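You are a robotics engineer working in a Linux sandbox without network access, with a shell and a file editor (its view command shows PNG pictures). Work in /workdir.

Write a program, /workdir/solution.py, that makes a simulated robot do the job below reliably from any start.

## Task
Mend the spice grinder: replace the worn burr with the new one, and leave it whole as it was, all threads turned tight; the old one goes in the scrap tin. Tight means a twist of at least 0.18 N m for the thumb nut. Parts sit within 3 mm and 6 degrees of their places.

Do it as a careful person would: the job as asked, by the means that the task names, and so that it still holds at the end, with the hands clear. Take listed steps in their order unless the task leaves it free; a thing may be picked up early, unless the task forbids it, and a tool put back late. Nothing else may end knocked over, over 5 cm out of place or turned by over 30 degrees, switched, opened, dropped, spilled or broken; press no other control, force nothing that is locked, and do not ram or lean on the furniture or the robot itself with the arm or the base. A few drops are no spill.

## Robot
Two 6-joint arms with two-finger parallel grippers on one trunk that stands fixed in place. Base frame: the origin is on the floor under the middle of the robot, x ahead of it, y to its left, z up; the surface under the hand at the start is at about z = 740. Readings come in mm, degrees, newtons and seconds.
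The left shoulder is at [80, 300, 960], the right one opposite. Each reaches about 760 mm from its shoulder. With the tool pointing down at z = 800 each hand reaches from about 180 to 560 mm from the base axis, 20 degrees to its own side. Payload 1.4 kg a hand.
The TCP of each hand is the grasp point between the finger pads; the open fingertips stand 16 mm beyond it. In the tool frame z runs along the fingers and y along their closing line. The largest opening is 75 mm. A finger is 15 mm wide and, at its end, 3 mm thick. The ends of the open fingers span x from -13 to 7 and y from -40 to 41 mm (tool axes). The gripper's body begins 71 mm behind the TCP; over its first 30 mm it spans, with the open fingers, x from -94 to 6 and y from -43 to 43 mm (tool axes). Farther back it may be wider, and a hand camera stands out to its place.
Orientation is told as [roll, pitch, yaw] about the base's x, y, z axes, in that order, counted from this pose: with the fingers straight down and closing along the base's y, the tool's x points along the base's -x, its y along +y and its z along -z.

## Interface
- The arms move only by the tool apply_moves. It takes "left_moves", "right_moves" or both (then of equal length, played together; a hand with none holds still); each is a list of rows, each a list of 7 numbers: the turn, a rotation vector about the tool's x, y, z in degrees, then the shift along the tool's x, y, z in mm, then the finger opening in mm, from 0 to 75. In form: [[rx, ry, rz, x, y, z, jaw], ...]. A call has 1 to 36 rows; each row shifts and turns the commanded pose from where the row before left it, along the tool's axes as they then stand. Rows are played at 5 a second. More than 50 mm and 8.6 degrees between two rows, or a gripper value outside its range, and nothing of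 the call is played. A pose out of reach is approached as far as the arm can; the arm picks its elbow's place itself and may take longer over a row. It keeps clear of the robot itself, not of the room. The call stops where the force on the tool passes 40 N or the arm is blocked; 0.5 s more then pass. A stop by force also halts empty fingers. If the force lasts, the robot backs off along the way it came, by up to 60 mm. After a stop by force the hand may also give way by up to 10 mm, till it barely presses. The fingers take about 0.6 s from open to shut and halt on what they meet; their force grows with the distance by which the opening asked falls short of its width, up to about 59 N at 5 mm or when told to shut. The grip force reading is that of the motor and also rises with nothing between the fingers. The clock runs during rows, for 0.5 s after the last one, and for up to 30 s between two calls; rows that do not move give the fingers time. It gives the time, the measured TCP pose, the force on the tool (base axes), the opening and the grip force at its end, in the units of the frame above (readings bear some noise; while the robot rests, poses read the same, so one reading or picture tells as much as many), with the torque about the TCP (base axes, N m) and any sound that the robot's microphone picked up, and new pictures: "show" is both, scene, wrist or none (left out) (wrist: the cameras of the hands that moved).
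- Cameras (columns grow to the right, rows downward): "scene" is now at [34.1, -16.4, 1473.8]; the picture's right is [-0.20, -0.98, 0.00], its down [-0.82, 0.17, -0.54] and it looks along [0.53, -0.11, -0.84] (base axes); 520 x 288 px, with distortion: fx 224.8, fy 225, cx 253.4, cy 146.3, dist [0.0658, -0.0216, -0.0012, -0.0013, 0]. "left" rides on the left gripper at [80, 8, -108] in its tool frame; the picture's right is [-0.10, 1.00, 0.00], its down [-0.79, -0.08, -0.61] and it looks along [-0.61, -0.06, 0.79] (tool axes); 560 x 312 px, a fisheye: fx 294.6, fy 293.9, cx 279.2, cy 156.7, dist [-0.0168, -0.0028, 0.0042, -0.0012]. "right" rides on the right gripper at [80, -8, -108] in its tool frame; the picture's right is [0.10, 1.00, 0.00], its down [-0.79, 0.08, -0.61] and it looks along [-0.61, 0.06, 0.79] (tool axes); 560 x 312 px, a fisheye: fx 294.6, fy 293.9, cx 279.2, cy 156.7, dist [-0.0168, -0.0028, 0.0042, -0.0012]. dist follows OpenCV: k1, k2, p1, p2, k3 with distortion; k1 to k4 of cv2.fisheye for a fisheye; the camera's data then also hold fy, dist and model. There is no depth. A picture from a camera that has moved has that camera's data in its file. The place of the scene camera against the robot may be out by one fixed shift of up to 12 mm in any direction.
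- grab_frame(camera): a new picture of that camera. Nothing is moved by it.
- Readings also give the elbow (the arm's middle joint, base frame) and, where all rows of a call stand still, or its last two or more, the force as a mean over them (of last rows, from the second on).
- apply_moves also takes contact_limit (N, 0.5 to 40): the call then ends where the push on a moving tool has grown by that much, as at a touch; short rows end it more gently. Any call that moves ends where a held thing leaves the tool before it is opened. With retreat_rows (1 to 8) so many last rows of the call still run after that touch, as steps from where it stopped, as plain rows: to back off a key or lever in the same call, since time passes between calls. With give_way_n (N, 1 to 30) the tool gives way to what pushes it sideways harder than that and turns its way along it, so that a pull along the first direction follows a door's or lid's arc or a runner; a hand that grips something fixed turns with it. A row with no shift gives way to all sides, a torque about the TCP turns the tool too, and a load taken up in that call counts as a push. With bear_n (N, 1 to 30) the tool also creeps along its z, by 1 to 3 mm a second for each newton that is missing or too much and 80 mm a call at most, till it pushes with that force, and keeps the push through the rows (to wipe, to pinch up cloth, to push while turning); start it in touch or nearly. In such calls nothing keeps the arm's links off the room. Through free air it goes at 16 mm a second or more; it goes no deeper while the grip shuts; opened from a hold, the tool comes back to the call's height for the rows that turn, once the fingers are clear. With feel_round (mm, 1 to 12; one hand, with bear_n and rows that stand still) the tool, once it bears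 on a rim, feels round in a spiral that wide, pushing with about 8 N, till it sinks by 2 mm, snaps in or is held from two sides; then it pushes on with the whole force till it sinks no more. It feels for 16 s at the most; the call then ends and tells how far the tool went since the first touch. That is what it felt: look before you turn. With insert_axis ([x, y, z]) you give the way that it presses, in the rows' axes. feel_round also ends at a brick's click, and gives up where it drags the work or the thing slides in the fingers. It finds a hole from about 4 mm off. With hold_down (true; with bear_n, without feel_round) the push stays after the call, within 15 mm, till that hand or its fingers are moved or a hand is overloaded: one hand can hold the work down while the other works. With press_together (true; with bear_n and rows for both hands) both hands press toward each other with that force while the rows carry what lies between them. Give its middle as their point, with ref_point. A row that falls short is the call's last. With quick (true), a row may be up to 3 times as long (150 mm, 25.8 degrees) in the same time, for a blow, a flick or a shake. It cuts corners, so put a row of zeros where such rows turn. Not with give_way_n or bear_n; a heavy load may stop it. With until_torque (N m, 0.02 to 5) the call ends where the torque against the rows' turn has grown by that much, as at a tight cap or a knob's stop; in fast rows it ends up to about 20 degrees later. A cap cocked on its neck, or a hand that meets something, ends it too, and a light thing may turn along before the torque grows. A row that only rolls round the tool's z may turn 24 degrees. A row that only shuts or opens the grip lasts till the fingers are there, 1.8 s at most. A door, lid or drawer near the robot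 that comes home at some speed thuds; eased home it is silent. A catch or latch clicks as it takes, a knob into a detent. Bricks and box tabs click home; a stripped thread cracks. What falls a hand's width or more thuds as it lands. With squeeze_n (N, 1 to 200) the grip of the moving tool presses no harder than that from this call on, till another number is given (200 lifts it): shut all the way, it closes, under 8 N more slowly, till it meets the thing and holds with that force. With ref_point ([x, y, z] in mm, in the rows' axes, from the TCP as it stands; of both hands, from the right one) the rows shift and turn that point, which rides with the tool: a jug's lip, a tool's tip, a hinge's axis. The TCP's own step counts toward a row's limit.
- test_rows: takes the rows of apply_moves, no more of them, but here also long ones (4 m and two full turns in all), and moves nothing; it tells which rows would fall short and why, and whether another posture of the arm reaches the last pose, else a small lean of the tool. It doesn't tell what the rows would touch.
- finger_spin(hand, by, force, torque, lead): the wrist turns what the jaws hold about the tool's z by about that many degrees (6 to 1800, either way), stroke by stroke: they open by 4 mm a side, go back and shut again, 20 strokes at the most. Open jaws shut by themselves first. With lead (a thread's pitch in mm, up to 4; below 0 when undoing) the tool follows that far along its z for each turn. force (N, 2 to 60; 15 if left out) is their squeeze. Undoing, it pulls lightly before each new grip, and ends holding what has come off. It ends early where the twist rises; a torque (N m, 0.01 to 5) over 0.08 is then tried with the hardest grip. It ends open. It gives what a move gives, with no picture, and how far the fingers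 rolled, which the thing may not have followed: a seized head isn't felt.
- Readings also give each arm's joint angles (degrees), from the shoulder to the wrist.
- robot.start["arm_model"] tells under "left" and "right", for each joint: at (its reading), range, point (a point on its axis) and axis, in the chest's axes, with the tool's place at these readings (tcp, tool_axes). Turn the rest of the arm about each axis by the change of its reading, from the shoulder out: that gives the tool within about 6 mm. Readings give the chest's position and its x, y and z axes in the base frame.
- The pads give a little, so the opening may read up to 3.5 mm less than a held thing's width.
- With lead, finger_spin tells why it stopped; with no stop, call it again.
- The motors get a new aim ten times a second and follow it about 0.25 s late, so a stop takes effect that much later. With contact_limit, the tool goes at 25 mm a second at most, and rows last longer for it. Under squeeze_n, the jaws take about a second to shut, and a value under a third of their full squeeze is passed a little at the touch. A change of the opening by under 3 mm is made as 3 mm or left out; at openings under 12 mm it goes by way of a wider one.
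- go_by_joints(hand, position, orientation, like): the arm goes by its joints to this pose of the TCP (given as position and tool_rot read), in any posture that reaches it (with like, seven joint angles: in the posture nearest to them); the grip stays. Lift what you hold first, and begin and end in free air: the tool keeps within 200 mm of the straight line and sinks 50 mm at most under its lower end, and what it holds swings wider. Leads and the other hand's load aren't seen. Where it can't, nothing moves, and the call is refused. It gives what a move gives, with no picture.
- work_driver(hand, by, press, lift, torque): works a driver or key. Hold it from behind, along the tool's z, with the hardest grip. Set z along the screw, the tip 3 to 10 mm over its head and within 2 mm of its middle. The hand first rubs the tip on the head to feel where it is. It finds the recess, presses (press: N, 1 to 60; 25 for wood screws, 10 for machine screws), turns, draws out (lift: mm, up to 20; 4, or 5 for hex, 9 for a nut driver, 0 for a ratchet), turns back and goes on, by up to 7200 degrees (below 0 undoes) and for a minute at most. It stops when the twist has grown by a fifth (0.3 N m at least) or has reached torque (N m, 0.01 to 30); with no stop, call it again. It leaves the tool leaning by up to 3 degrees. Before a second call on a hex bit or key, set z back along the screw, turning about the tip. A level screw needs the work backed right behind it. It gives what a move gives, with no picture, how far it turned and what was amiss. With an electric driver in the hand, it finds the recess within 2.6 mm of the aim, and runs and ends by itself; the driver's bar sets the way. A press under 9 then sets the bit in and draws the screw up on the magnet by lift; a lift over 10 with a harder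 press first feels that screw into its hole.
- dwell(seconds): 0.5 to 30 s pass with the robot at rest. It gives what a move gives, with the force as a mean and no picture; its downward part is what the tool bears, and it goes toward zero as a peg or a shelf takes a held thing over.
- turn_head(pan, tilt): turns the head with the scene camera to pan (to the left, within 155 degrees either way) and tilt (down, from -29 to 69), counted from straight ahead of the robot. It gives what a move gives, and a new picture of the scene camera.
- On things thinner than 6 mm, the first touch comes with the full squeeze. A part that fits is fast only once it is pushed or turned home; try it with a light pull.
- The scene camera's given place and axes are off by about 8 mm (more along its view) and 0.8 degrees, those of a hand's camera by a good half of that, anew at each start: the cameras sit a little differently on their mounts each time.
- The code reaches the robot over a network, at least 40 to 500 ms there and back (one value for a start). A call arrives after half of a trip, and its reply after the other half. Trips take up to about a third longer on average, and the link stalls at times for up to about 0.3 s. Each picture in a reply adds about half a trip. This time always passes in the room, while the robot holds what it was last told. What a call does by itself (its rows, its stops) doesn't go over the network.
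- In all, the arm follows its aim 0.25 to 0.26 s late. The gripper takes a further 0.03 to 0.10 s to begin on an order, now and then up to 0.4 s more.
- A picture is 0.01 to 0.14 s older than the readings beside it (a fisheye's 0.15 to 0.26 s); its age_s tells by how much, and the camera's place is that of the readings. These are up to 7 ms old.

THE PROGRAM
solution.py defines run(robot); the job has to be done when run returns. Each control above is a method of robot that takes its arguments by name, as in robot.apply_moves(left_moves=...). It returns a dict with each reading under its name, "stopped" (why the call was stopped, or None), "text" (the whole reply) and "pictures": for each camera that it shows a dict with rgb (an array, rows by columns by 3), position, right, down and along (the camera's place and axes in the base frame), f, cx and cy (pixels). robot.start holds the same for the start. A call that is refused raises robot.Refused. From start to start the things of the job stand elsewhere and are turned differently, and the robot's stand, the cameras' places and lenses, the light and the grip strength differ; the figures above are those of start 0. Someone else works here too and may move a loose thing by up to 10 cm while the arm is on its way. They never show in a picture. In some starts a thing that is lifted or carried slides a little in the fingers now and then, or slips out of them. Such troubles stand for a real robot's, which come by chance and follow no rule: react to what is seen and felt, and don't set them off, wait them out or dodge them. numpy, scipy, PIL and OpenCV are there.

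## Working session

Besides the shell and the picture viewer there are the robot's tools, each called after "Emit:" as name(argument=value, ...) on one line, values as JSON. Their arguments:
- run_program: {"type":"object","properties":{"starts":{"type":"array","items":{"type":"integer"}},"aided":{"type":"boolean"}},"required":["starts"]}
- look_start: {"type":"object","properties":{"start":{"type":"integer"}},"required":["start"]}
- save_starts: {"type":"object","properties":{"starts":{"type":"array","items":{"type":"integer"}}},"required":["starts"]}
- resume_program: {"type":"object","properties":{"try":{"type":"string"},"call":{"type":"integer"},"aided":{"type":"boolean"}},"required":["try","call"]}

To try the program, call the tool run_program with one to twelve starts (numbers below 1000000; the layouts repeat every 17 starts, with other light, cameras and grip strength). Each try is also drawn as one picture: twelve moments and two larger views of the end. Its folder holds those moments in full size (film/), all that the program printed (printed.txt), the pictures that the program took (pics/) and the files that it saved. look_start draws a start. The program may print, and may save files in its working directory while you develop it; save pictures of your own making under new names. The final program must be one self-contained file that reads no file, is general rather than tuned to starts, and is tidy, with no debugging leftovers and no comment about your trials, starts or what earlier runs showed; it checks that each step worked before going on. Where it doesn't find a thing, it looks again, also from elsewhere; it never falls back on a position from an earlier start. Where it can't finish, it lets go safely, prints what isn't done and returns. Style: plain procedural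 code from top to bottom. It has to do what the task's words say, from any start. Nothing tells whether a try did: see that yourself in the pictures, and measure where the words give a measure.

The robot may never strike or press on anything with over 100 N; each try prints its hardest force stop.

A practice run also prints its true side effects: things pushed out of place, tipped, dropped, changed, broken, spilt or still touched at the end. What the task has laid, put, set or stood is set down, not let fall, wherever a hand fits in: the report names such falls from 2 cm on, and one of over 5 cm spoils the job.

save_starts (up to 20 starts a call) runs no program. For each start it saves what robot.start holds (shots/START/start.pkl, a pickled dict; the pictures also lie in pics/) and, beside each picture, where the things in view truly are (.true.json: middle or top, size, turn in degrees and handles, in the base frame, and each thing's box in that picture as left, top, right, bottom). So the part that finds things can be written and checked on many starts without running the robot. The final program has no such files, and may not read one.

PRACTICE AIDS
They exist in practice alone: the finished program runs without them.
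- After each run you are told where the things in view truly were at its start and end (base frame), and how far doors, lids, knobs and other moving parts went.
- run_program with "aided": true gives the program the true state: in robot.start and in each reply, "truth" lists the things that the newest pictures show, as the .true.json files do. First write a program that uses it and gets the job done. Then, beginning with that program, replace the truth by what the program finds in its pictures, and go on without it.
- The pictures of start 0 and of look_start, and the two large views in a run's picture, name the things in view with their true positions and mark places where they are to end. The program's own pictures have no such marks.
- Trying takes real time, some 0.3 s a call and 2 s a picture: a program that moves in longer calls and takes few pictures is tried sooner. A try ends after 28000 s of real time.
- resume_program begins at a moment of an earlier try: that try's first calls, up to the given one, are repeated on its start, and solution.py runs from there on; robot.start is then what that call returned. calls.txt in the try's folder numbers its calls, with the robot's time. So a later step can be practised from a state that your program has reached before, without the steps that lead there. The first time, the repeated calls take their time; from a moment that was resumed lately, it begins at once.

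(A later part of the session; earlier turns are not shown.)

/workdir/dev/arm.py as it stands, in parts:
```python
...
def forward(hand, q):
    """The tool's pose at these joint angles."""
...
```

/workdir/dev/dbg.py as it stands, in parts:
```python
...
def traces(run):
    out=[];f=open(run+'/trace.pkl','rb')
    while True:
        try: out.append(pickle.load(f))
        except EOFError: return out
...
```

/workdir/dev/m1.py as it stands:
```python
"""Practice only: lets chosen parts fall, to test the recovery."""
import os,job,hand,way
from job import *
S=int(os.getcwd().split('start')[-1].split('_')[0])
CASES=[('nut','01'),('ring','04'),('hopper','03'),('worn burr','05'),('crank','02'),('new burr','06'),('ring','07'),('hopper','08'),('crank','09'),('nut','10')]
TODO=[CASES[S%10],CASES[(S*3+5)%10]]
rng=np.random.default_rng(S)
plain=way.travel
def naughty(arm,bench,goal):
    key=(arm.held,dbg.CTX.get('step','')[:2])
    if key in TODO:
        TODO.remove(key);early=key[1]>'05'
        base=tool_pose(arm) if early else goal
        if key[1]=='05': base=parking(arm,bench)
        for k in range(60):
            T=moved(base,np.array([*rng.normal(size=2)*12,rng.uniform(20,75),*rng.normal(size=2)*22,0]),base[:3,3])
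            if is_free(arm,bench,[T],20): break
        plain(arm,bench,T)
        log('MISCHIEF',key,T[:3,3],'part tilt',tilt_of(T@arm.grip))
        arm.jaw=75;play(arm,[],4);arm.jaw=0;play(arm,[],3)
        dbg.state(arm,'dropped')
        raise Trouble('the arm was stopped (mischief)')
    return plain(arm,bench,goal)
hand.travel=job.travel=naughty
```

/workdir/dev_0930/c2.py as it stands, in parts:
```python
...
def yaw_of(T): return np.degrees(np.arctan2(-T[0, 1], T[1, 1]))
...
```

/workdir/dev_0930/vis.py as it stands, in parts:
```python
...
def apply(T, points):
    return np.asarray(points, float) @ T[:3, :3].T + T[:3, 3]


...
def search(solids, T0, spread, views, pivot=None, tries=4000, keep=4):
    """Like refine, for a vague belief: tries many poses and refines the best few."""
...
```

```bash
cd /workdir
for s in 52 53 59 60 62; do echo "=== $s"; grep -nE 'MISCHIEF|dropped|TROUBLE|recognise|STOPPED|choose|ERROR' runs/019_start$s/log.txt | awk '/MISCHIEF|STOPPED/{f=1} f' | cut -c1-210 | head -n 14; done
```

```text
=== 52
274:MISCHIEF ('hopper', '03') [330.71 -40.87 885.88] part tilt 7.544753750444298
275:543.5 dropped w 0.0 32.2 F [-0.38, -0.34, 0.69] T [-0.06, 0.04, 0.03]  base [470, -157, 828] y-82 t0 | hopper [281, -48, 777] y-71 t72
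276:TROUBLE 543.5 ('the arm was stopped (mischief)',)
293:  recognise hopper 0.69 [309.27 -42.53 769.73] [-0.92 -0.25  0.3 ] -166
309:  recognise hopper 0.68 [311.53 -36.54 765.86] [-0.91 -0.25  0.31] -164
310:TROUBLE 586.0 ('the hopper lies out of reach', 'hopper')
327:  recognise hopper 0.72 [308.52 -41.   767.53] [-0.92 -0.25  0.29] -165
343:  recognise hopper 0.67 [311.44 -36.61 765.95] [-0.91 -0.25  0.31] -165
344:TROUBLE 630.8 ('the hopper lies out of reach', 'hopper')
361:  recognise hopper 0.73 [309.15 -40.63 766.32] [-0.92 -0.25  0.3 ] -165
377:  recognise hopper 0.69 [311.43 -36.76 766.37] [-0.92 -0.24  0.3 ] -166
378:TROUBLE 675.6 ('the hopper lies out of reach', 'hopper')
395:  recognise hopper 0.71 [308.87 -40.64 766.81] [-0.92 -0.26  0.3 ] -165
411:  recognise hopper 0.68 [311.48 -36.35 765.69] [-0.91 -0.25  0.32] -164
=== 53
247:MISCHIEF ('crank', '02') [343.66 102.93 829.76] part tilt 29.82606227067201
248:494.9 dropped w 0.0 40.3 F [-0.84, -0.37, 1.37] T [-0.01, 0.11, -0.03]  base [537, -260, 828] y-121 t0 | crank [371, 55, 749] y-86 t163
249:TROUBLE 494.9 ('the arm was stopped (mischief)',)
266:  recognise crank 0.71 [365.79  93.88 756.11] [ 0.02 -0.3  -0.96] -266
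282:  recognise crank 0.8 [367.67  94.71 757.24] [ 0.01 -0.29 -0.96] -266
283:TROUBLE 547.2 ('the crank lies out of reach', 'crank')
300:  recognise crank 0.71 [365.84  93.63 756.11] [ 0.02 -0.29 -0.96] -265
316:  recognise crank 0.8 [367.15  95.89 756.93] [ 0.02 -0.3  -0.95] -266
317:TROUBLE 603.3 ('the crank lies out of reach', 'crank')
334:  recognise crank 0.72 [365.31  93.45 755.86] [ 0.04 -0.3  -0.95] -265
350:  recognise crank 0.8 [367.03  94.65 758.  ] [ 0.02 -0.29 -0.96] -265
351:TROUBLE 654.6 ('the crank lies out of reach', 'crank')
368:  recognise crank 0.7 [365.71  92.53 756.89] [ 0.01 -0.29 -0.96] -266
384:  recognise crank 0.8 [367.6   94.63 757.41] [ 0.02 -0.29 -0.96] -265
=== 59
263:MISCHIEF ('hopper', '03') [351.69 116.37 862.69] part tilt 20.46110153958202
264:477.8 dropped w 0.0 39.5 F [-0.77, -0.8, 0.53] T [-0.01, 0.07, 0.01]  base [477, -206, 828] y-125 t0 | hopper [444, 114, 777] y-90 t72
265:TROUBLE 477.8 ('the arm was stopped (mischief)',)
282:  recognise hopper 0.74 [404.91 115.8  768.42] [ 0.96 -0.06  0.29] -4
298:  recognise hopper 0.73 [410.04 119.99 771.91] [ 0.95 -0.05  0.29] -4
299:  choose hopper cost 69 pitch 27 side -55 1 22 16 lean 100
334:  recognise hopper 0.74 [377.44 107.75 766.09] [0.59 0.74 0.31] 51
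350:  recognise hopper 0.72 [380.52 111.38 769.69] [0.59 0.73 0.34] 50
351:  choose ring cost -5 pitch 45 side 0 0 22 5 lean 45
371:  choose worn burr cost 2 pitch 45 side 0 1 12 5 lean 45
406:  recognise worn burr 0.61 [658.61  76.77 744.61] [-0.  0.  1.] 0
409:  choose new burr cost -16 pitch 45 side 0 0 22 16 lean 45
440:  choose ring cost -16 pitch 45 side 0 0 22 16 lean 45
475:  choose hopper cost 59 pitch 30 side 0 1 22 16 lean 100
=== 60
226:MISCHIEF ('nut', '01') [325.71 111.03 809.44] part tilt 39.399405752641556
227:448.8 dropped w 0.0 21.5 F [-0.5, -1.47, 1.34] T [0.06, 0.05, 0.04]  base [478, -159, 828] y-73 t0 | nut [331, 109, 749] y20 t0
228:TROUBLE 448.8 ('the arm was stopped (mischief)',)
245:  recognise nut 0.78 [322.58 106.19 740.66] [0.   0.01 1.  ] 0
261:  recognise nut 0.79 [325.9  108.68 741.46] [0.   0.01 1.  ] 2
262:  choose nut cost -16 pitch 30 side 0 0 22 16 lean 30
280:  choose crank cost -5 pitch 30 side -1 0 22 5 lean 30
298:  choose hopper cost -5 pitch 30 side 0 0 22 5 lean 30
320:  choose ring cost -5 pitch 45 side 0 0 22 5 lean 45
340:  choose worn burr cost 2 pitch 45 side 0 1 12 5 lean 45
375:  recognise worn burr 0.74 [535.14 221.08 747.24] [-0.03 -0.04  1.  ] -7
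378:  choose new burr cost -16 pitch 45 side 0 0 22 16 lean 45
389:STOPPED stopped in row 11 (right hand): the held thing left the tool; the commanded pose is now the measured one  | right_joint angles: [-11.3, 12.0, 0.0, 115.8, 22.7, 104.8, 0.8] | right_elbow: [134.2, -31
390:TROUBLE 731.9 ('the arm was stopped (stopped in row 11 (right hand): the held thing left the tool; the commanded pose is now the measured one)',)
=== 62
264:MISCHIEF ('hopper', '03') [326.86 -90.35 900.05] part tilt 22.23355258097204
265:492.2 dropped w 0.0 27.9 F [0.11, -0.2, 0.34] T [-0.01, 0.08, -0.01]  base [450, -164, 828] y-66 t0 | hopper [389, -34, 777] y-100 t72
266:TROUBLE 492.2 ('the arm was stopped (mischief)',)
283:  recognise hopper 0.68 [353.9  -33.77 765.67] [ 0.95 -0.02  0.31] -2
299:  recognise hopper 0.77 [356.89 -31.33 766.48] [ 0.95 -0.02  0.31] 0
300:  choose hopper cost 29 pitch -7 side -45 0 22 16 lean 65
335:  recognise hopper 0.7 [328.17 -89.15 738.6 ] [-0.04  0.04  1.  ] 1
351:  recognise hopper 0.73 [328.38 -84.77 740.5 ] [-0.   -0.01  1.  ] 0
352:  choose ring cost -5 pitch 45 side 0 0 22 5 lean 45
366:MISCHIEF ('ring', '04') [ 365.2  -284.86  821.32] part tilt 30.77575988892803
367:654.9 dropped w 0.0 30.1 F [-1.2, 0.18, 1.2] T [0.01, 0.08, -0.03]  base [450, -164, 828] y-66 t0 | ring [276, -312, 755] y-69 t180
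368:TROUBLE 654.9 ('the arm was stopped (mischief)',)
385:  recognise ring 0.43 [ 693.71 -324.1   761.98] [-0.24  0.97  0.01] -256
398:  recognise ring 0.43 [607.46  48.48 763.27] [0.7  0.71 0.  ] 45
```

```bash
cd /workdir; grep -nE 'TROUBLE|recognise|STOPPED|choose|ERROR|parking' runs/019_start60/log.txt | awk '/STOPPED/{f=1} f' | cut -c1-170 | head -n 8; echo; grep -nE 'TROUBLE|recognise|STOPPED|choose|ERROR|parking' runs/019_start62/log.txt | sed -n '/654.9/,$p' | cut -c1-420 | head -n 24; echo; grep -nE 'TROUBLE|recognise|STOPPED|choose|ERROR|parking' runs/019_start59/log.txt | sed -n '/^475/,$p' | cut -c1-150 | head -n 14
```

```text
389:STOPPED stopped in row 11 (right hand): the held thing left the tool; the commanded pose is now the measured one  | right_joint angles: [-11.3, 12.0, 0.0, 115.8, 22.7
390:TROUBLE 731.9 ('the arm was stopped (stopped in row 11 (right hand): the held thing left the tool; the commanded pose is now the measured one)',)
407:  recognise board 0.76 [ 471.47 -378.05  737.48] [0.01 0.01 1.  ] -261
423:  recognise board 0.77 [ 477.15 -377.99  737.3 ] [0.01 0.   1.  ] -261
436:  recognise new burr 0.81 [ 317.96 -101.96  755.72] [ 0.99 -0.11  0.04] -6
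452:  recognise new burr 0.82 [ 320.42 -101.15  754.09] [ 1.   -0.04  0.03] -2
453:TROUBLE 801.6 ('the new burr lies out of reach', 'new burr')
470:  recognise board 0.78 [ 473.2  -378.46  736.92] [ 0.03 -0.    1.  ] -261

368:TROUBLE 654.9 ('the arm was stopped (mischief)',)
385:  recognise ring 0.43 [ 693.71 -324.1   761.98] [-0.24  0.97  0.01] -256
398:  recognise ring 0.43 [607.46  48.48 763.27] [0.7  0.71 0.  ] 45
411:  recognise ring 0.41 [ 666.71 -177.51  764.7 ] [ 0.3  -0.95 -0.02] -73
428:  recognise ring 0.48 [ 687.72 -279.15  762.27] [ 0.13 -0.99  0.02] -82
441:  recognise ring 0.45 [ 260.9  -307.73  762.49] [ 0.88 -0.48  0.  ] -29
444:STOPPED None 0.0, 144.7, 52.8, 100.6, 31.7] | right_elbow: [-40.0, -314.0, 1195.0] | right hand out of reach, approached as far as the arm can: row 5 (row 5: the arm would meet the robot's body; short by 5.0 mm and 5.0 degrees) | right joints allow a turn about the tool's z of: [70.0, 0.0] | chest position: [-0.1, -0.0, 960.0] | chest axes: [[1.0, 0.0, 0.0], [0.0, 1.0, 0.0], [0.0, 0.0, 1.0]] | head pan, tilt: [-3
445:TROUBLE 733.8 ('the arm was stopped (None)',)
462:  recognise ring 0.46 [609.37  68.09 764.83] [0.92 0.39 0.02] 23
475:  recognise ring 0.44 [ 694.22 -325.95  762.85] [-0.28  0.96 -0.01] -254
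488:  recognise ring 0.43 [ 640.03 -140.03  741.57] [ 0.03 -0.04  1.  ] 1
505:  recognise ring 0.49 [ 683.5  -281.16  764.19] [ 0.05 -1.    0.01] -87
518:  recognise ring 0.43 [ 659.34 -231.42  741.46] [-0.05 -0.02  1.  ] 1
531:  recognise ring 0.46 [ 674.68 -133.52  762.47] [-0.96  0.29  0.02] -197
549:  recognise ring 0.46 [ 698.2  -286.6   759.35] [-0.17 -0.98  0.08] -100
562:  recognise ring 0.49 [637.4   62.14 762.7 ] [-0.4   0.92 -0.03] -247
575:  recognise ring 0.49 [ 662.44 -144.51  760.73] [-0.28  0.96  0.07] -253
576:TROUBLE 834.6 ('not to be found: ring',)
593:  recognise ring 0.47 [610.24  63.77 764.34] [0.89 0.46 0.  ] 27
606:  recognise ring 0.41 [ 679.56 -267.28  762.3 ] [ 0.3  -0.95 -0.03] -73
619:  recognise ring 0.45 [ 653.72 -150.51  765.07] [ 0.05  1.   -0.08] 87
636:  recognise ring 0.53 [ 257.82 -313.64  762.51] [0.97 0.24 0.01] 14
639:STOPPED None 0.0, 144.5, 53.2, 100.4, 31.0] | right_elbow: [-42.2, -317.0, 1194.0] | right hand out of reach, approached as far as the arm can: row 5 (row 5: the arm would meet the robot's body; short by 4.0 mm and 4.0 degrees) | right joints allow a turn about the tool's z of: [70.0, 0.0] | chest position: [-0.1, -0.0, 960.0] | chest axes: [[1.0, 0.0, 0.0], [0.0, 1.0, 0.0], [0.0, 0.0, 1.0]] | head pan, tilt: [-3
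640:TROUBLE 936.7 ('the arm was stopped (None)',)

475:  choose hopper cost 59 pitch 30 side 0 1 22 16 lean 100
486:  parking [363.77  97.14 777.76] cost 192 pitch 46 side 0 margin 45
508:  recognise hopper 0.75 [369.51 111.86 765.4 ] [0.48 0.82 0.31] 60
524:  recognise hopper 0.72 [372.84 115.06 769.86] [0.47 0.82 0.34] 60
525:  choose hopper cost 62 pitch 30 side 5 1 22 16 lean 100
536:  parking [363.77  97.14 777.25] cost 192 pitch 46 side 0 margin 45
558:  recognise hopper 0.76 [380.62 107.13 766.08] [0.63 0.71 0.31] 48
574:  recognise hopper 0.73 [383.58 109.83 770.  ] [0.63 0.7  0.33] 48
575:  choose hopper cost 61 pitch 29 side -5 1 22 16 lean 100
586:  parking [363.77  97.14 777.08] cost 192 pitch 46 side 0 margin 45
608:  recognise hopper 0.74 [365.81 116.14 764.73] [0.42 0.85 0.31] 63
624:  recognise hopper 0.73 [367.85 117.63 769.61] [0.42 0.85 0.33] 63
625:  choose hopper cost 60 pitch 29 side 10 1 22 16 lean 100
636:  parking [363.77  97.14 778.1 ] cost 192 pitch 46 side 0 margin 45
```

```bash
cd /workdir; sed -n '/00 camera/,/02 crank/p' runs/019_start54/log.txt | grep -E 'undo|on shaft|TROUBLE|STOPPED|recognise|choose|parking|grip ' | cut -c1-190 | tail -n 62
```

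```text
  on shaft nut 0.78 [-0.07 -0.06  5.17  0.34  0.06  0.08]
395.1 undo 13 w 24.6 31.8 F None T [-0.14, 0.22, -0.09]  base [522, -191, 828] y-111 t0 | nut [528, -193, 920] y-171 t0
  on shaft nut 0.58 [-0.39 -0.36  5.99  0.04 -0.38 -0.1 ]
  on shaft nut 0.76 [-0.06 -0.01  5.6   0.24 -0.05  0.23]
413.8 undo 14 w 24.6 31.4 F None T [-0.1, -0.01, -0.04]  base [522, -191, 828] y-111 t0 | nut [528, -193, 920] y-20 t0
  on shaft nut 0.64 [ 0.01 -0.34  6.4   0.1   0.05 -0.  ]
  on shaft nut 0.76 [0.09 0.11 5.77 0.16 0.26 0.23]
433.1 undo 15 w 24.6 31.6 F None T [-0.04, -0.05, -0.16]  base [522, -191, 828] y-111 t0 | nut [528, -193, 920] y-41 t0
  on shaft nut 0.59 [-0.68 -0.22  8.61 -0.57 -0.67 -0.01]
  on shaft nut 0.78 [0.03 0.05 5.85 0.03 0.24 0.04]
451.7 undo 16 w 24.6 31.7 F None T [-0.08, -0.02, -0.16]  base [522, -191, 828] y-111 t0 | nut [528, -193, 920] y-72 t0
  on shaft nut 0.62 [-0.43 -0.47  6.15 -0.08 -0.39 -0.05]
  on shaft nut 0.78 [-0.21 -0.14  5.82  0.36 -0.15  0.03]
470.1 undo 17 w 24.6 31.4 F None T [0.0, 0.05, -0.12]  base [522, -191, 828] y-111 t0 | nut [528, -193, 920] y-72 t0
  on shaft nut 0.61 [-0.44 -0.44  6.22  0.13 -0.32 -0.05]
  on shaft nut 0.79 [-0.24 -0.15  5.83  0.3  -0.07  0.11]
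489.7 undo 18 w 24.6 31.4 F None T [-0.05, -0.03, -0.13]  base [522, -191, 828] y-111 t0 | nut [528, -193, 920] y-72 t0
  on shaft nut 0.6 [-0.33 -0.29  7.8   0.11 -0.14  0.06]
  on shaft nut 0.7 [ 0.16  0.13  5.73 -0.06  0.24  0.13]
508.2 undo 19 w 25.0 31.1 F None T [-0.04, 0.0, -0.15]  base [522, -191, 828] y-111 t0 | nut [528, -193, 920] y-101 t0
  on shaft nut 0.65 [-0.37 -0.47  6.26 -0.04 -0.32 -0.04]
  on shaft nut 0.79 [-0.07  0.    5.8   0.06  0.11  0.14]
527.1 undo 20 w 25.0 31.2 F None T [-0.02, -0.02, -0.14]  base [522, -191, 828] y-111 t0 | nut [528, -193, 920] y-101 t0
  on shaft nut 0.64 [-0.31 -0.44  6.17 -0.02 -0.29 -0.04]
  on shaft nut 0.74 [-0.11 -0.08  5.75 -0.03  0.19  0.07]
545.4 undo 21 w 25.0 31.4 F None T [-0.08, -0.01, -0.14]  base [522, -191, 828] y-111 t0 | nut [528, -193, 920] y-101 t0
  on shaft nut 0.64 [-0.33 -0.44  6.13 -0.09 -0.3  -0.04]
  on shaft nut 0.76 [-0.1  -0.04  5.85  0.16  0.    0.1 ]
563.5 undo 22 w 25.0 30.9 F None T [-0.06, 0.01, -0.13]  base [522, -191, 828] y-111 t0 | nut [528, -193, 920] y-101 t0
  on shaft nut 0.62 [-0.4  -0.53  6.26  0.05 -0.65 -0.01]
  on shaft nut 0.74 [-0.08  0.    5.7   0.44 -0.17  0.09]
582.0 undo 23 w 25.0 31.2 F None T [-0.06, 0.04, -0.14]  base [522, -191, 828] y-111 t0 | nut [528, -193, 920] y-100 t0
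  on shaft nut 0.63 [-0.46 -0.44  6.21 -0.08 -0.32  0.07]
TROUBLE 593.0 ('the nut does not come off',)
  on shaft nut 0.69 [ 0.03 -0.52  5.5   0.47  0.1   0.05]
  on shaft nut 0.73 [-0.2  -0.18  5.89 -0.26  0.25  0.03]
STOPPED stopped in row 17 (right hand): the held thing left the tool; the commanded pose is now the measured one 0.0 | right_joint angles: [9.4, 30.2, 0.0, 76.2, 45.4, 67.8, -35.7] | right_e
TROUBLE 612.2 ('the arm was stopped (stopped in row 17 (right hand): the held thing left the tool; the commanded pose is now the measured one)',)
  recognise nut 0.57 [ 523.28 -198.17  918.6 ] [0.58 0.81 0.01] 54
  recognise nut 0.7 [ 531.76 -190.04  910.23] [0.01 0.04 1.  ] -3
  on shaft nut 0.66 [ 0.1  -0.43  5.34  0.06 -0.22 -0.03]
  on shaft nut 0.78 [-0.13 -0.09  5.79  0.2  -0.15  0.11]
673.8 undo 0 w 25.0 30.7 F None T [-0.05, -0.02, -0.12]  base [522, -191, 828] y-111 t0 | nut [528, -193, 920] y-100 t0
  on shaft nut 0.58 [-0.71 -0.31  8.   -0.22 -0.52  0.06]
  on shaft nut 0.73 [0.14 0.09 5.69 0.21 0.13 0.14]
693.5 undo 1 w 25.0 31.5 F None T [-0.1, -0.05, -0.28]  base [522, -191, 828] y-111 t0 | nut [528, -193, 920] y-123 t0
  on shaft nut 0.47 [-0.05 -0.23  6.16 -0.15 -0.32  0.03]
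  on shaft nut 0.79 [-0.16 -0.07  5.74  0.28  0.1  -0.09]
718.4 undo 2 w 25.0 31.3 F None T [-0.08, -0.05, -0.24]  base [522, -191, 828] y-110 t0 | nut [528, -193, 920] y-123 t0
  on shaft nut 0.59 [-0.27 -0.35  6.05 -0.18 -0.06  0.06]
  on shaft nut 0.8 [-0.19 -0.1   5.83  0.06  0.03  0.  ]
738.0 undo 3 w 25.0 31.2 F None T [-0.05, -0.06, -0.27]  base [522, -191, 828] y-110 t0 | nut [528, -193, 920] y-123 t0
  on shaft nut 0.55 [-0.24  0.07  5.83 -0.15 -0.08 -0.44]
  on shaft nut 0.77 [-0.07 -0.05  5.78  0.31 -0.1   0.03]
756.6 undo 4 w 25.0 32.2 F None T [-0.08, 0.02, -0.26]  base [522, -191, 828] y-110 t0 | nut [528, -193, 920] y-123 t0
  on shaft nut 0.56 [-0.78 -0.25  8.27 -0.03 -0.62  0.04]
  on shaft nut 0.74 [0.07 0.13 5.72 0.02 0.1  0.19]
775.1 undo 5 w 24.6 31.2 F None T [-0.05, -0.05, -0.06]  base [522, -191, 828] y-110 t0 | nut [528, -193, 921] y18 t1
  on shaft nut 0.6 [-0.85  0.38 12.49 -0.75 -0.73 -0.12]
  grip 87 0.63 [ 0.19  0.07  0.5  -0.01  0.02 -0.  ] w 24.6
  parking [377.45  86.3  761.18] cost -25 pitch 30 side 0 margin 45
  grip 88 0.78 [-0.08  0.02  0.16 -0.03  0.01  0.02] w 24.6
```

```bash
cd /workdir; grep -E 'undo' runs/019_start54/log.txt | head -n 14 | cut -c1-150; cd dev; python3 - <<'EOF'
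from job import *
tr=dbg.traces('/workdir/runs/019_start54')
for t in tr:
    if 436<t['t']<474 or 760<t['t']<780:
        T=forward('right',t['q']);A=forward('right',t['qc'])
        print(t['t'],len(t['rows']),t['rows'][-1][6],T[:3,3].round(1),round(yaw_of(T),1),'aim-read',gap(A,T).round(1),'F',t['F1'],'T',t['T'],t['w'],t['gf'],[l for l in t['text'].split('\n') if 'sound' in l])
EOF
```

```text
199.6 undo 0 w 24.6 30.9 F None T [-0.08, 0.16, -0.09]  base [522, -191, 828] y-111 t0 | nut [528, -193, 915] y39 t0
213.9 undo 1 w 24.6 31.1 F None T [-0.1, 0.18, -0.09]  base [522, -191, 828] y-111 t0 | nut [528, -193, 915] y-170 t0
228.3 undo 2 w 24.6 31.8 F None T [-0.17, 0.21, -0.1]  base [522, -191, 828] y-111 t0 | nut [528, -193, 916] y-20 t0
242.8 undo 3 w 24.6 31.4 F None T [-0.15, 0.19, -0.07]  base [522, -191, 828] y-111 t0 | nut [528, -193, 916] y128 t0
257.1 undo 4 w 25.0 31.1 F None T [-0.16, 0.14, -0.06]  base [522, -191, 828] y-111 t0 | nut [528, -193, 917] y-84 t0
274.1 undo 5 w 24.6 31.2 F None T [-0.1, 0.14, -0.07]  base [522, -191, 828] y-111 t0 | nut [528, -193, 917] y66 t0
288.2 undo 6 w 25.0 30.5 F None T [-0.1, 0.18, -0.07]  base [522, -191, 828] y-111 t0 | nut [528, -193, 917] y-144 t0
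304.1 undo 7 w 25.0 31.0 F None T [-0.13, 0.18, -0.05]  base [522, -191, 828] y-111 t0 | nut [528, -193, 918] y5 t0
318.7 undo 8 w 25.0 30.7 F None T [-0.1, -0.01, -0.09]  base [522, -191, 828] y-111 t0 | nut [528, -193, 918] y156 t0
332.9 undo 9 w 24.6 31.6 F None T [-0.12, 0.22, -0.08]  base [522, -191, 828] y-111 t0 | nut [528, -193, 919] y-53 t0
348.6 undo 10 w 24.6 30.3 F None T [-0.09, 0.18, -0.04]  base [522, -191, 828] y-111 t0 | nut [528, -193, 919] y98 t0
363.1 undo 11 w 24.6 31.5 F None T [-0.09, 0.3, -0.09]  base [522, -191, 828] y-111 t0 | nut [528, -193, 919] y-111 t0
381.1 undo 12 w 24.6 31.2 F None T [-0.16, 0.19, -0.07]  base [522, -191, 828] y-111 t0 | nut [528, -193, 920] y40 t0
395.1 undo 13 w 24.6 31.8 F None T [-0.14, 0.22, -0.09]  base [522, -191, 828] y-111 t0 | nut [528, -193, 920] y-171 t0
437.6 3 0.0 [ 524.6 -195.1  938.5] 83.2 aim-read [ 1.7 -7.4  2.7 -0.6 -0.7 -1.2] F [6.2, 0.0, 2.1] T [-0.01, 0.06, 0.04] 24.6 31.1 []
438.9 2 39.0 [ 524.5 -196.3  934.5] 83.1 aim-read [ 1.8 -6.2  6.7 -0.4 -0.9 -1.1] F [7.1, 1.2, 2.0] T [0.03, 0.09, 0.03] 38.7 0.1 []
444.5 25 39.0 [ 529.4 -183.2  936.2] -66.9 aim-read [ 2.2 -0.8 -5.6 -0.7  0.4 -0.3] F [-8.2, -4.4, -2.3] T [0.08, 0.02, 0.05] 38.7 0.1 []
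446.6 1 0.0 [ 529.6 -183.2  936.5] -67.0 aim-read [ 2.  -0.8 -5.9 -0.6  0.3 -0.3] F [0.8, -0.5, 1.0] T [0.16, -0.19, 0.06] 24.6 31.5 []
451.7 22 0.0 [ 524.2 -193.8  934.6] 82.5 aim-read [ 2.4 -5.7 -4.9 -0.1  0.5  0.9] F [-8.3, 0.8, -0.3] T [-0.08, -0.02, -0.16] 24.6 31.7 []
454.2 8 0.0 [ 524.  -194.1  935. ] 83.4 aim-read [ 3.1 -8.9  0.7 -1.2  0.1 -0.2] F [-9.7, 1.5, -2.7] T [0.07, -0.03, -0.09] 24.6 31.5 []
455.9 2 0.0 [ 524.8 -194.1  936.1] 83.1 aim-read [ 1.9 -8.9  5.5 -1.  -0.9 -1.1] F [9.3, 2.3, 2.8] T [-0.03, 0.27, 0.05] 24.6 31.2 []
457.2 2 39.0 [ 523.5 -196.   933.6] 83.1 aim-read [ 3.2 -7.   8.  -0.4 -1.2 -1. ] F [6.5, 1.0, 1.7] T [0.01, -0.01, 0.04] 38.7 0.1 []
462.8 25 39.0 [ 529.1 -182.8  935.7] -66.5 aim-read [ 2.7 -1.6 -4.9 -0.8  0.5 -0.7] F [-7.3, -3.7, -2.8] T [0.07, -0.03, 0.03] 38.7 0.0 []
465.0 1 0.0 [ 529.2 -182.7  936.3] -66.7 aim-read [ 2.6 -1.7 -5.5 -0.7  0.3 -0.5] F [-2.8, -1.8, -0.8] T [0.08, -0.01, 0.07] 24.6 31.3 []
470.1 22 0.0 [ 524.4 -193.2  934.7] 82.5 aim-read [ 2.2 -6.7 -7.6 -0.6  0.8  0.8] F [-7.5, 2.3, 0.2] T [0.0, 0.05, -0.12] 24.6 31.4 []
472.6 8 0.0 [ 524.3 -193.6  935.1] 83.4 aim-read [  2.8 -10.   -2.1  -1.6   0.4  -0.4] F [-7.6, 1.8, -0.5] T [0.09, -0.08, -0.06] 24.6 30.8 []
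760.9 2 0.0 [ 524.5 -196.7  935.4] 83.0 aim-read [ 1.2  0.6  9.5  0.7 -1.3 -0.1] F [7.7, 0.7, 2.3] T [-0.02, 0.05, 0.03] 25.0 31.6 []
762.1 2 39.0 [ 524.5 -197.1  934.6] 82.9 aim-read [ 1.2  1.  10.3  0.7 -1.3  0. ] F [6.8, 0.9, 1.9] T [-0.05, 0.05, 0.01] 39.0 0.1 []
767.8 25 39.0 [ 529.9 -183.9  936. ] -67.0 aim-read [ 0.9  2.7 -3.1 -0.9  0.4  0.4] F [-7.5, -4.3, -2.1] T [0.1, -0.01, 0.03] 39.0 0.0 []
770.0 1 0.0 [ 529.5 -183.8  936.5] -66.9 aim-read [ 1.3  2.6 -3.6 -0.8  0.2  0.3] F [-8.6, -3.5, 0.5] T [0.07, -0.03, 0.04] 24.6 30.6 []
775.1 22 0.0 [ 524.  -197.7  934.6] 82.6 aim-read [ 2.3  1.7 -2.5  1.1  0.2  1.5] F [-9.3, -0.6, 0.6] T [-0.05, -0.05, -0.06] 24.6 31.2 []
777.4 7 0.0 [ 523.4 -197.9  941.1] 83.3 aim-read [ 2.8  1.9 -2.1  0.9  0.3  0.9] F [-9.1, 0.5, -3.8] T [-0.1, -0.06, -0.05] 24.6 31.6 []
```

```bash
cd /workdir/dev; cat > u1.py <<'EOF'
import glob,re,sys
for run in sorted(glob.glob('/workdir/runs/%s_start*'%sys.argv[1])):
    L=open(run+'/log.txt').read().split('===== 02')[0].split('\n')
    out=[];
    for i,l in enumerate(L):
        if ' undo ' in l:
            hs=[]
            for m in L[i+1:]:
                if ' undo ' in m or 'TROUBLE' in m: break
                if 'on shaft nut' in m: hs.append(float(m.split('[')[1].split()[2]))
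            y=re.search(r'nut \[\d+, -?\d+, \d+\] y(-?\d+)',l);T=re.search(r'T \[[^,]*, [^,]*, ([^\]]*)\]',l).group(1)
            out.append('%s/%s'%(','.join('%.1f'%h for h in hs),T)+('/y'+y.group(1) if y else ''))
    print(run[-7:],len(out),' '.join(out[-4:]))
EOF
python3 u1.py '01[789]'
```

```text
start19 16 4.7/-0.04/y-91 5.1/-0.08/y47 8.0,5.6/-0.07/y-175 9.8/-0.03/y-34
start20 0 
start22 15 5.1/-0.06/y-57 5.6,5.4/-0.07/y97 6.0,5.8/-0.09/y-106 10.6/0.01/y50
start24 16 4.8/-0.08/y-68 5.2/-0.09/y70 5.8,5.5/-0.11/y-148 13.9/-0.01/y-8
start26 14 4.9/-0.11/y-65 5.2/-0.04/y98 6.0,5.9/-0.07/y-95 11.5/-0.03/y70
start27 0 
start28 14 4.8/-0.07/y-121 5.2/-0.09/y39 5.9,5.7/-0.05/y-160 15.2/-0.09/y-2
start30 16 4.9/-0.05/y-105 5.3/-0.07/y35 5.8,5.7/-0.13/y173 13.6/-0.07/y-46
start32 17 5.0/-0.1/y-80 5.3/-0.11/y50 6.0,5.7/-0.06/y178 10.6/-0.08/y-52
start33 16 5.6,5.5/-0.07/y144 8.7,5.8/-0.05/y-55 7.6,5.8/-0.28/y-71 11.5/-0.05/y81
start35 16 5.2/-0.11/y109 5.9,5.6/-0.04/y-97 8.9,5.6/0.01/y56 10.6/-0.05/y-156
start37 15 4.7/-0.09/y-114 5.1/-0.11/y36 5.5/-0.09/y-174 11.8/-0.06/y-24
start38 15 5.0/-0.09/y-87 5.4/-0.09/y63 5.9,5.7/-0.04/y-147 13.4/-0.03/y4
start39 15 4.9/-0.07/y-64 5.3/-0.04/y89 6.1,5.8/-0.07/y-115 11.1/-0.04/y40
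start40 13 4.6/-0.06/y162 5.0/-0.08/y-31 5.5/-0.09/y139 12.7/-0.05/y-50
start41 17 5.2/-0.09/y69 5.7,5.5/-0.09/y-151 9.0,5.8/-0.08/y-10 11.2/-0.05/y126
start42 15 4.5/-0.04/y173 5.0/-0.05/y-42 5.4/-0.06/y102 11.9/-0.06/y-113
start44 13 4.6/-0.08/y110 4.9/-0.08/y-81 5.5/-0.07/y85 13.7/-0.05/y-104
start45 14 4.8/-0.1/y-111 5.3/-0.06/y50 5.8,5.7/-0.04/y-152 13.9/-0.01/y7
start46 13 4.6/-0.03/y169 5.1/-0.05/y-21 5.3,5.6/-0.06/y146 11.6/-0.06/y-42
start47 16 4.8/-0.11/y-104 5.2/-0.06/y36 5.9,5.6/-0.14/y174 9.5/-0.08/y-45
start50 14 4.7/-0.05/y-176 5.1/-0.1/y-14 5.8,5.5/-0.09/y143 11.5/-0.02/y-59
start52 16 5.2/-0.07/y118 6.0,5.6/-0.08/y-88 8.7,5.6/-0.06/y67 12.1/-0.07/y-143
start53 16 4.7/-0.13/y-113 5.0/-0.07/y28 5.3/-0.11/y166 10.8/-0.08/y-55
start54 30 6.0,5.8/-0.24/y-123 5.8,5.8/-0.27/y-123 8.3,5.7/-0.26/y-123 12.5/-0.06/y18
start55 16 5.1/-0.1/y64 5.9,5.6/-0.07/y-146 6.3,5.6/-0.01/y4 13.3/-0.02/y156
start56 14 4.6/-0.09/y-156 5.1/-0.11/y2 5.8,5.4/-0.07/y163 11.9/-0.06/y-38
start57 13 4.6/-0.08/y161 5.0/-0.09/y-32 5.6,5.5/-0.05/y138 11.6/-0.03/y-50
start58 16 4.8/-0.06/y-66 5.3/-0.06/y72 6.0,5.7/-0.09/y-146 9.7/-0.07/y-4
start59 15 4.6/-0.04/y168 5.0/-0.08/y-49 5.3/-0.07/y96 9.7/-0.01/y-118
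start60 14 4.8/-0.06/y-65 5.2/-0.08/y98 6.0,5.7/-0.04/y-96 10.0/-0.06/y67
start61 13 4.4/-0.04/y111 4.9/-0.06/y-79 5.4/-0.06/y89 11.9/-0.04/y-100
start62 14 4.7/-0.03/y-115 5.1/-0.09/y45 5.5,5.5/-0.07/y-156 10.1/-0.03/y4
start63 13 4.6/-0.07/y167 5.1/-0.03/y-25 5.4,5.6/-0.1/y143 12.2/-0.03/y-45
```

```bash
cd /workdir; sed -n '/===== 05/,/===== 06/p' runs/019_start57/log.txt | grep -vE 'try|travel|CHECK' | cut -c1-200 | head -n 16;  echo; sed -n '/===== 10/,/===== 11/p' runs/019_start58/log.txt | grep -vE 'try|travel|CHECK|settle|grinder' | cut -c1-200 | head -n 32; echo;  sed -n '/===== 10/,/===== 11/p' runs/019_start63/log.txt | grep -vE 'try|travel|CHECK|settle|grinder' | cut -c1-200 | grep -B8 -A8 STOPPED
```

```text
===== 05 worn burr t 550.4 view 62 bias [ 0.87 -1.27  1.   -0.21  0.61  0.24]
  choose worn burr cost 2 pitch 45 side 0 1 12 5 lean 45
  grinder 63 0.78 [ 0.33  1.24  0.02  0.01 -0.06 -0.04]
  grinder 64 0.74 [-0.29 -0.11  0.09 -0.01  0.06 -0.1 ]
  settle 0 [-0.02  0.51  0.94]
563.9 gripped w 31.0 29.8 F [-0.2, -0.12, 3.25] T [0.01, 0.14, 0.0]  base [453, -232, 828] y-95 t0 | worn burr [459, -233, 824] y-96 t0
  lift [ 1.19 -0.29 -2.99  0.29  0.05  0.09]
  lift [ 0.77  0.56 -0.66  0.21 -0.05  0.12]
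  lift [ -8.54   1.36 -23.44  -0.09   3.74   0.51]
TROUBLE 574.0 ('the worn burr does not come up', 'worn burr')
  recognise worn burr 0.55 [ 447.5  -231.95  817.51] [ 0.37 -0.31  0.88] -40
  recognise worn burr 0.75 [ 461.04 -229.62  811.59] [-0.02  0.01  1.  ] -2
  choose worn burr cost 2 pitch 45 side 0 1 12 5 lean 45
  grinder 72 0.73 [-2.25  3.79 -0.03 -0.06  0.12  2.31]
  grinder 73 0.68 [-2.21  1.65  0.24 -0.02  0.02  1.76]
  settle 0 [-0.06 -0.06  0.92]

===== 10 nut t 945.5 view 116 bias [-0.79 -0.28 -0.21 -0.11 -0.77 -0.49]
  choose nut cost -16 pitch 30 side 0 0 22 16 lean 30
  part nut 117 0.61 [ 1.12 -1.11 -1.51  0.15  0.01 -0.07]
  part nut 118 0.66 [ 0.38 -1.2   0.24  0.24 -0.    0.02]
  part nut 119 0.69 [-3.19  2.42  0.48  0.13 -0.13 -0.02]
966.6 gripped w 24.9 32.9 F [-0.18, -1.07, 3.06] T [-0.04, 0.08, 0.03]  base [513, -196, 828] y-84 t0 | nut [382, 84, 749] y-36 t0
  lift [ 2.06 -2.46 -4.83 -0.58  0.02 -0.12]
  lift [-1.42  0.48 -1.05 -0.09  0.32  0.08]
  grip 120 0.62 [ 2.36  0.18  0.76 -0.03 -0.15  0.01] w 24.9
MISCHIEF ('nut', '10') [378.45  93.25 825.42] part tilt 11.69024807501068
978.6 dropped w 0.0 30.4 F [-3.37, -5.18, 0.3] T [0.03, 0.0, -0.06]  base [513, -196, 828] y-84 t0 | nut [402, 51, 748] y99 t180
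TROUBLE 978.6 ('the arm was stopped (mischief)',)
  recognise nut 0.7 [402.2   50.65 755.98] [ 0.    0.01 -1.  ] 0
  recognise nut 0.72 [405.29  53.36 737.15] [ 0.   -0.03  1.  ] 1
  choose nut cost -12 pitch 26 side 0 0 22 16 lean 26
  part nut 128 0.61 [ 0.08  0.36  0.65  0.05 -0.06  0.02]
  part nut 129 0.53 [-0.87  2.42 -0.48 -0.26  0.07 -0.05]
  part nut 130 0.54 [-1.64  0.73 -0.36  0.06 -0.06 -0.07]
1038.9 gripped w 24.4 35.3 F [0.37, -2.0, 11.47] T [-0.12, 0.07, -0.03]  base [513, -196, 828] y-84 t0 | nut [404, 50, 748] y93 t180
  lift [-1.75 -4.14 -7.81 -0.77  0.71 -0.45]
  lift [-0.54 -1.14 -2.52 -0.24  0.58  0.18]
  grip 131 0.48 [ 0.53  0.05  0.15 -0.03 -0.07  0.01] w 24.4
  grip 132 0.56 [ 0.04  0.07  0.01 -0.1   0.1   0.06] w 24.4
  hover [-2.55  0.68 12.08  0.09  0.19 -0.48]
  grip 133 0.51 [-0.12  0.01  0.1  -0.08  0.1   0.04] w 24.4
  hover [ 0.04  0.66  1.2  -0.12  0.09  0.11]
  grip 134 0.45 [ 0.19  0.1   0.03 -0.    0.04  0.01] w 24.4
  sink 1 5.5 [-0.76  0.35 -1.34  0.07 -0.25  0.38] [6.75 3.2  2.27] [ 0.54 -0.24  0.    0.    0.    0.  ]
1057.2 down w 24.4 35.3 F [6.75, 3.2, 2.27] T [-0.07, 0.04, -0.08]  base [513, -196, 828] y-84 t0 | nut [517, -195, 925] y9 t180
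  on shaft nut 0.59 [-0.11  0.04 -3.65  0.81  0.   -0.33]
TROUBLE 1063.3 ('the nut is not on the shaft', 'nut')
  recognise nut 0.66 [ 519.87 -196.36  921.76] [ 0.  0. -1.] 0

  choose nut cost -16 pitch 30 side 0 0 22 16 lean 30
  part nut 123 0.56 [ 2.52  3.7   0.28 -0.13  0.31 -0.01]
  part nut 124 0.7 [ 0.47  1.01 -0.69  0.11  0.06  0.04]
  part nut 125 0.73 [-0.13  0.57  0.21  0.24 -0.08 -0.05]
1158.3 gripped w 24.5 30.2 F [-3.29, -4.21, 1.73] T [-0.03, -0.01, -0.04]  base [381, -228, 828] y-85 t0 | nut [383, 94, 749] y-87 t0
  lift [ 0.9  -2.25 -4.78 -0.89  0.3  -0.19]
  lift [-0.62 -1.77 -1.07 -0.28  0.28 -0.09]
  grip 126 0.64 [ 1.81 -0.1   0.97 -0.09 -0.11  0.05] w 24.5
STOPPED stopped in row 4 (right hand): the held thing left the tool; the commanded pose is now the measured one 6.9 | right_joint angles: [50.7, 38.8, 0.0, 81.4, 29.9, 89.5, -1.9] | right_elbow: [178.
TROUBLE 1165.6 ('the arm was stopped (stopped in row 4 (right hand): the held thing left the tool; the commanded pose is now the measured one)',)
  recognise nut 0.67 [375.93  92.54 740.23] [0.01 0.   1.  ] 1
  recognise nut 0.7 [380.97  92.55 745.05] [ 0. -0.  1.] -3
  choose nut cost -16 pitch 30 side 0 0 22 16 lean 30
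  part nut 134 0.57 [ 0.74 -0.02  0.26  0.28 -0.02 -0.02]
  part nut 135 0.64 [ 0.37 -0.6   0.26  0.29 -0.09 -0.04]
  part nut 136 0.71 [-0.4  -0.04  0.04  0.2  -0.02 -0.07]
1225.7 gripped w 24.7 30.3 F [-1.97, -1.74, 2.8] T [-0.04, -0.05, 0.05]  base [381, -228, 828] y-85 t0 | nut [381, 88, 749] y-85 t0
```

```bash
cd /workdir; sed -n '/1063.3/,/===== 11/p' runs/019_start58/log.txt | grep -E 'recognise|choose|parking|gripped|down|TROUBLE|fitted' | cut -c1-200 | head -n 24; grep -A22 'TROUBLE 978.6' runs/019_start58/log.txt | tail -n 5; grep -B13 'recognise nut 0.72' runs/019_start58/log.txt | head -n 14;  grep 'MISCHIEF' runs/019_start55/log.txt; grep -A3 "10 nut\|screw" runs/019_start58/log.txt | grep screw | tail -n 2
```

```text
TROUBLE 1063.3 ('the nut is not on the shaft', 'nut')
  recognise nut 0.66 [ 519.87 -196.36  921.76] [ 0.  0. -1.] 0
  recognise nut 0.74 [ 522.53 -197.3   923.13] [-0.04  0.04 -1.  ] -2
  choose nut cost 108 pitch -40 side 105 0 22 16 lean 137
1118.4 gripped w 25.3 32.6 F [-2.36, -1.51, 1.45] T [0.11, 0.03, -0.14]  base [513, -196, 828] y-84 t0 | nut [519, -195, 915] y-7 t180
  parking [379.25  84.81 761.39] cost 340 pitch 46 side 0 margin 45
1136.9 down w 24.9 35.6 F [-3.3, -3.26, 2.99] T [-0.06, 0.0, 0.02]  base [513, -196, 828] y-84 t0 | nut [382, 89, 753] y-41 t93
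  recognise nut 0.66 [381.62  74.1  753.76] [0.7  0.71 0.  ] 45
  recognise nut 0.7 [387.55  78.52 755.22] [0.62 0.78 0.01] 52
  choose nut cost 58 pitch 10 side 0 0 22 16 lean 100
1198.6 gripped w 24.6 34.0 F [-3.43, -4.91, 0.62] T [0.1, 0.01, 0.04]  base [513, -196, 828] y-84 t0 | nut [388, 83, 753] y-42 t90
  parking [379.25  84.81 762.03] cost 191 pitch 46 side 0 margin 45
1215.9 down w 24.6 33.2 F [-0.24, -0.75, 4.0] T [-0.07, 0.13, 0.04]  base [513, -196, 828] y-84 t0 | nut [382, 87, 752] y25 t54
  recognise nut 0.6 [376.47  65.6  752.83] [-0.01  1.   -0.  ] -270
  recognise nut 0.72 [381.    82.28 742.38] [ 0.01 -0.    1.  ] -6
  choose nut cost -16 pitch 30 side 0 0 22 16 lean 30
1270.2 gripped w 24.6 33.4 F [-0.05, -0.66, 2.76] T [-0.04, 0.06, 0.0]  base [513, -196, 828] y-84 t0 | nut [378, 79, 749] y33 t0
1299.0 down w 24.4 32.7 F [6.23, 1.63, 2.59] T [-0.01, 0.2, 0.08]  base [513, -196, 828] y-84 t0 | nut [519, -196, 920] y-45 t0
1305.4 fitted w 38.5 0.1 F [-8.11, -4.06, -2.99] T [0.04, -0.02, 0.04]  base [513, -196, 828] y-84 t0 | new burr [519, -196, 824] y-31 t0 | ring [519, -195, 827] y-84 t0 | hopper [519, -196, 855] y-85
  travel 20 877 0 [357.48  46.28 817.45] 1 21 4
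  travel 20 816 0 [398.88   5.88 817.45] 1 13 1
  travel 20 817 0 [370.83  18.55 817.45] 1 7 1
    try 0.37 -> share 0.64 all 0.71 [405.5   53.24 758.86] [-0.02 -0.01 -1.  ]
    try 0.37 -> share 0.64 all 0.71 [405.5   53.24 758.87] [-0.02 -0.01 -1.  ]
  travel 20 817 0 [370.83  18.55 817.45] 1 7 1
    try 0.37 -> share 0.64 all 0.71 [405.5   53.24 758.86] [-0.02 -0.01 -1.  ]
    try 0.37 -> share 0.64 all 0.71 [405.5   53.24 758.87] [-0.02 -0.01 -1.  ]
    try 0.29 -> share 0.67 all 0.72 [405.29  53.36 737.15] [ 0.   -0.03  1.  ]
    try 0.28 -> share 0.67 all 0.71 [405.36  53.31 737.11] [-0.   -0.02  1.  ]
    try 0.18 -> share 0.41 all 0.56 [396.27  43.71 750.66] [ 0.54  0.84 -0.  ]
    try 0.17 -> share 0.43 all 0.57 [395.57  44.87 750.38] [0.64 0.77 0.01]
    try 0.14 -> share 0.37 all 0.51 [391.92  47.02 751.38] [0.87 0.49 0.01]
    try 0.14 -> share 0.41 all 0.55 [396.17  43.86 750.59] [0.56 0.83 0.01]
    try 0.11 -> share 0.41 all 0.55 [391.69  51.93 750.69] [1.   0.09 0.02]
    try 0.11 -> share 0.45 all 0.58 [394.63  45.38 750.08] [0.7  0.71 0.06]
    try 0.09 -> share 0.36 all 0.50 [391.88  46.98 751.43] [0.87 0.49 0.02]
    try 0.08 -> share 0.44 all 0.56 [391.99  50.97 750.04] [0.98 0.17 0.06]
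  recognise nut 0.72 [405.29  53.36 737.15] [ 0.   -0.03  1.  ] 1
MISCHIEF ('nut', '01') [516.65 -65.19 808.45] part tilt 13.799841318294906
MISCHIEF ('new burr', '06') [ 415.13 -494.91  852.41] part tilt 38.16608039330093
1595.0 screw 16 left 53 net 0.29 w 24.4 28.0 F [-5.7, -2.8, -0.03] T [0.08, -0.03, 0.4]  base [513, -196, 828] y-84 t0 | nut [519, -196, 914] y-78 t0
1596.6 screw 16 left 46 net 0.32 w 24.4 27.7 F [-5.75, -3.01, 0.14] T [0.02, -0.01, 0.43]  base [513, -196, 828] y-84 t0 | nut [519, -196, 914] y-83 t0
```

```bash
cd /workdir/dev; python3 - <<'EOF'
from job import *
import pickle,glob
for run in sorted(glob.glob('/workdir/runs/01[5-9]_start*')):
    tr=dbg.traces(run)
    cams=np.array([apply(forward('right',t['q']),[80,-8,-108]) for t in tr[3:]])
    q=np.array([t['q'] for t in tr[3:]])
    for t in tr:
        if 'out of reach' in t['text']:
            T=forward('right',t['q']);A=forward('right',t['qc'])
            print(run[-7:],t['t'],'q',t['q'].round(),'qc',t['qc'].round(),'tcp',T[:3,3].round(),'cam',apply(T,[80,-8,-108]).round(),'cam aim',apply(A,[80,-8,-108]).round(),[l[:200] for l in t['text'].split('\n') if 'out of reach' in l])
    k=np.argmin(cams[:,0]);j=np.argmax(q[:,2])
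    if run.split('/')[-1][:3]=='019': print(run[-7:],'min cam x',cams[k].round(),q[k].round(),'max elbow',q[j].round(),cams[j].round())
EOF
```

```text
start30 85.0 q [ 58.  71.  38.  40. 125.  45.] qc [ 58.  73.  38.  38. 125.  44.] tcp [445. 183. 813.] cam [312. 166. 830.] cam aim [312. 162. 809.] ['right hand out of reach, approached as far as the arm can: row 5 (row 5: the arm would meet the other arm; short by 6.0 mm and 0.0 degrees)']
start52 min cam x [ 93. -83. 980.] [ 63.  -4. 123.  47. 110.  54.] max elbow [ 21.   4. 140.   5.  93.   3.] [ 240. -237.  882.]
start53 min cam x [ 147. -474. 1092.] [-61.   2.  95.  68.  90.   0.] max elbow [  4.  13. 131.   7.  89.   4.] [ 292. -285.  881.]
start54 min cam x [ 180. -410. 1115.] [-42.   2.  95.  80.  90.   3.] max elbow [ -4.  25. 146. -41.  90.   5.] [ 307. -314.  784.]
start55 min cam x [ 142. -476. 1092.] [-63.   2.  95.  68.  90.   0.] max elbow [-11.  20. 161. -47.  90.   2.] [ 229. -336.  780.]
start56 min cam x [ 140. -121.  950.] [ 44.  -6. 133.  40. 109.  54.] max elbow [ 30.  21. 164. -49.  91.   1.] [ 202. -228.  777.]
start57 min cam x [149. -70. 977.] [ 50.  -1. 122.  42. 107.  57.] max elbow [-17.  14. 168. -54.  87.   2.] [ 211. -346.  788.]
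start58 min cam x [ 200. -121.  892.] [ 36.  13. 129.  24. 104.  43.] max elbow [  2.  11. 139.   0.  88.  -3.] [ 262. -306.  860.]
start59 min cam x [ 186. -158. 1100.] [49.  3. 94. 72. 89.  2.] max elbow [ 11.   6. 139.   9.  88.   4.] [ 239. -264.  883.]
start60 min cam x [135. -85. 954.] [ 53.  -1. 126.  39. 110.  54.] max elbow [ 11.  18. 166. -54.  94.   1.] [ 225. -277.  784.]
start61 min cam x [158. -95. 946.] [ 46.   1. 127.  38. 108.  54.] max elbow [ 59.  24. 162. -71. 137. -22.] [ 223. -183.  819.]
start62 733.8 q [  8. -27. 145.  53. 101.  32.] qc [-26. -27. 145.  52.  70. -63.] tcp [ 208. -286.  890.] cam [ 113. -245.  976.] cam aim [ 135. -432.  958.] ["right hand out of reach, approached as far as the arm can: row 5 (row 5: the arm would meet the robot's body; short by 5.0 mm and 5.0 degrees)"]
start62 936.7 q [  9. -28. 145.  53. 100.  31.] qc [-25. -26. 144.  53.  70. -62.] tcp [ 207. -284.  892.] cam [ 110. -246.  978.] cam aim [ 135. -431.  962.] ["right hand out of reach, approached as far as the arm can: row 5 (row 5: the arm would meet the robot's body; short by 4.0 mm and 4.0 degrees)"]
start62 min cam x [ 110. -246.  978.] [  9. -28. 145.  53. 100.  31.] max elbow [ 39.  13. 146. -24.  90.  -2.] [ 249. -162.  832.]
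start63 min cam x [ 141. -478. 1093.] [-63.   2.  95.  68.  90.  -0.] max elbow [ 12.   3. 152. -20.  89.  -2.] [ 255. -270.  846.]
```

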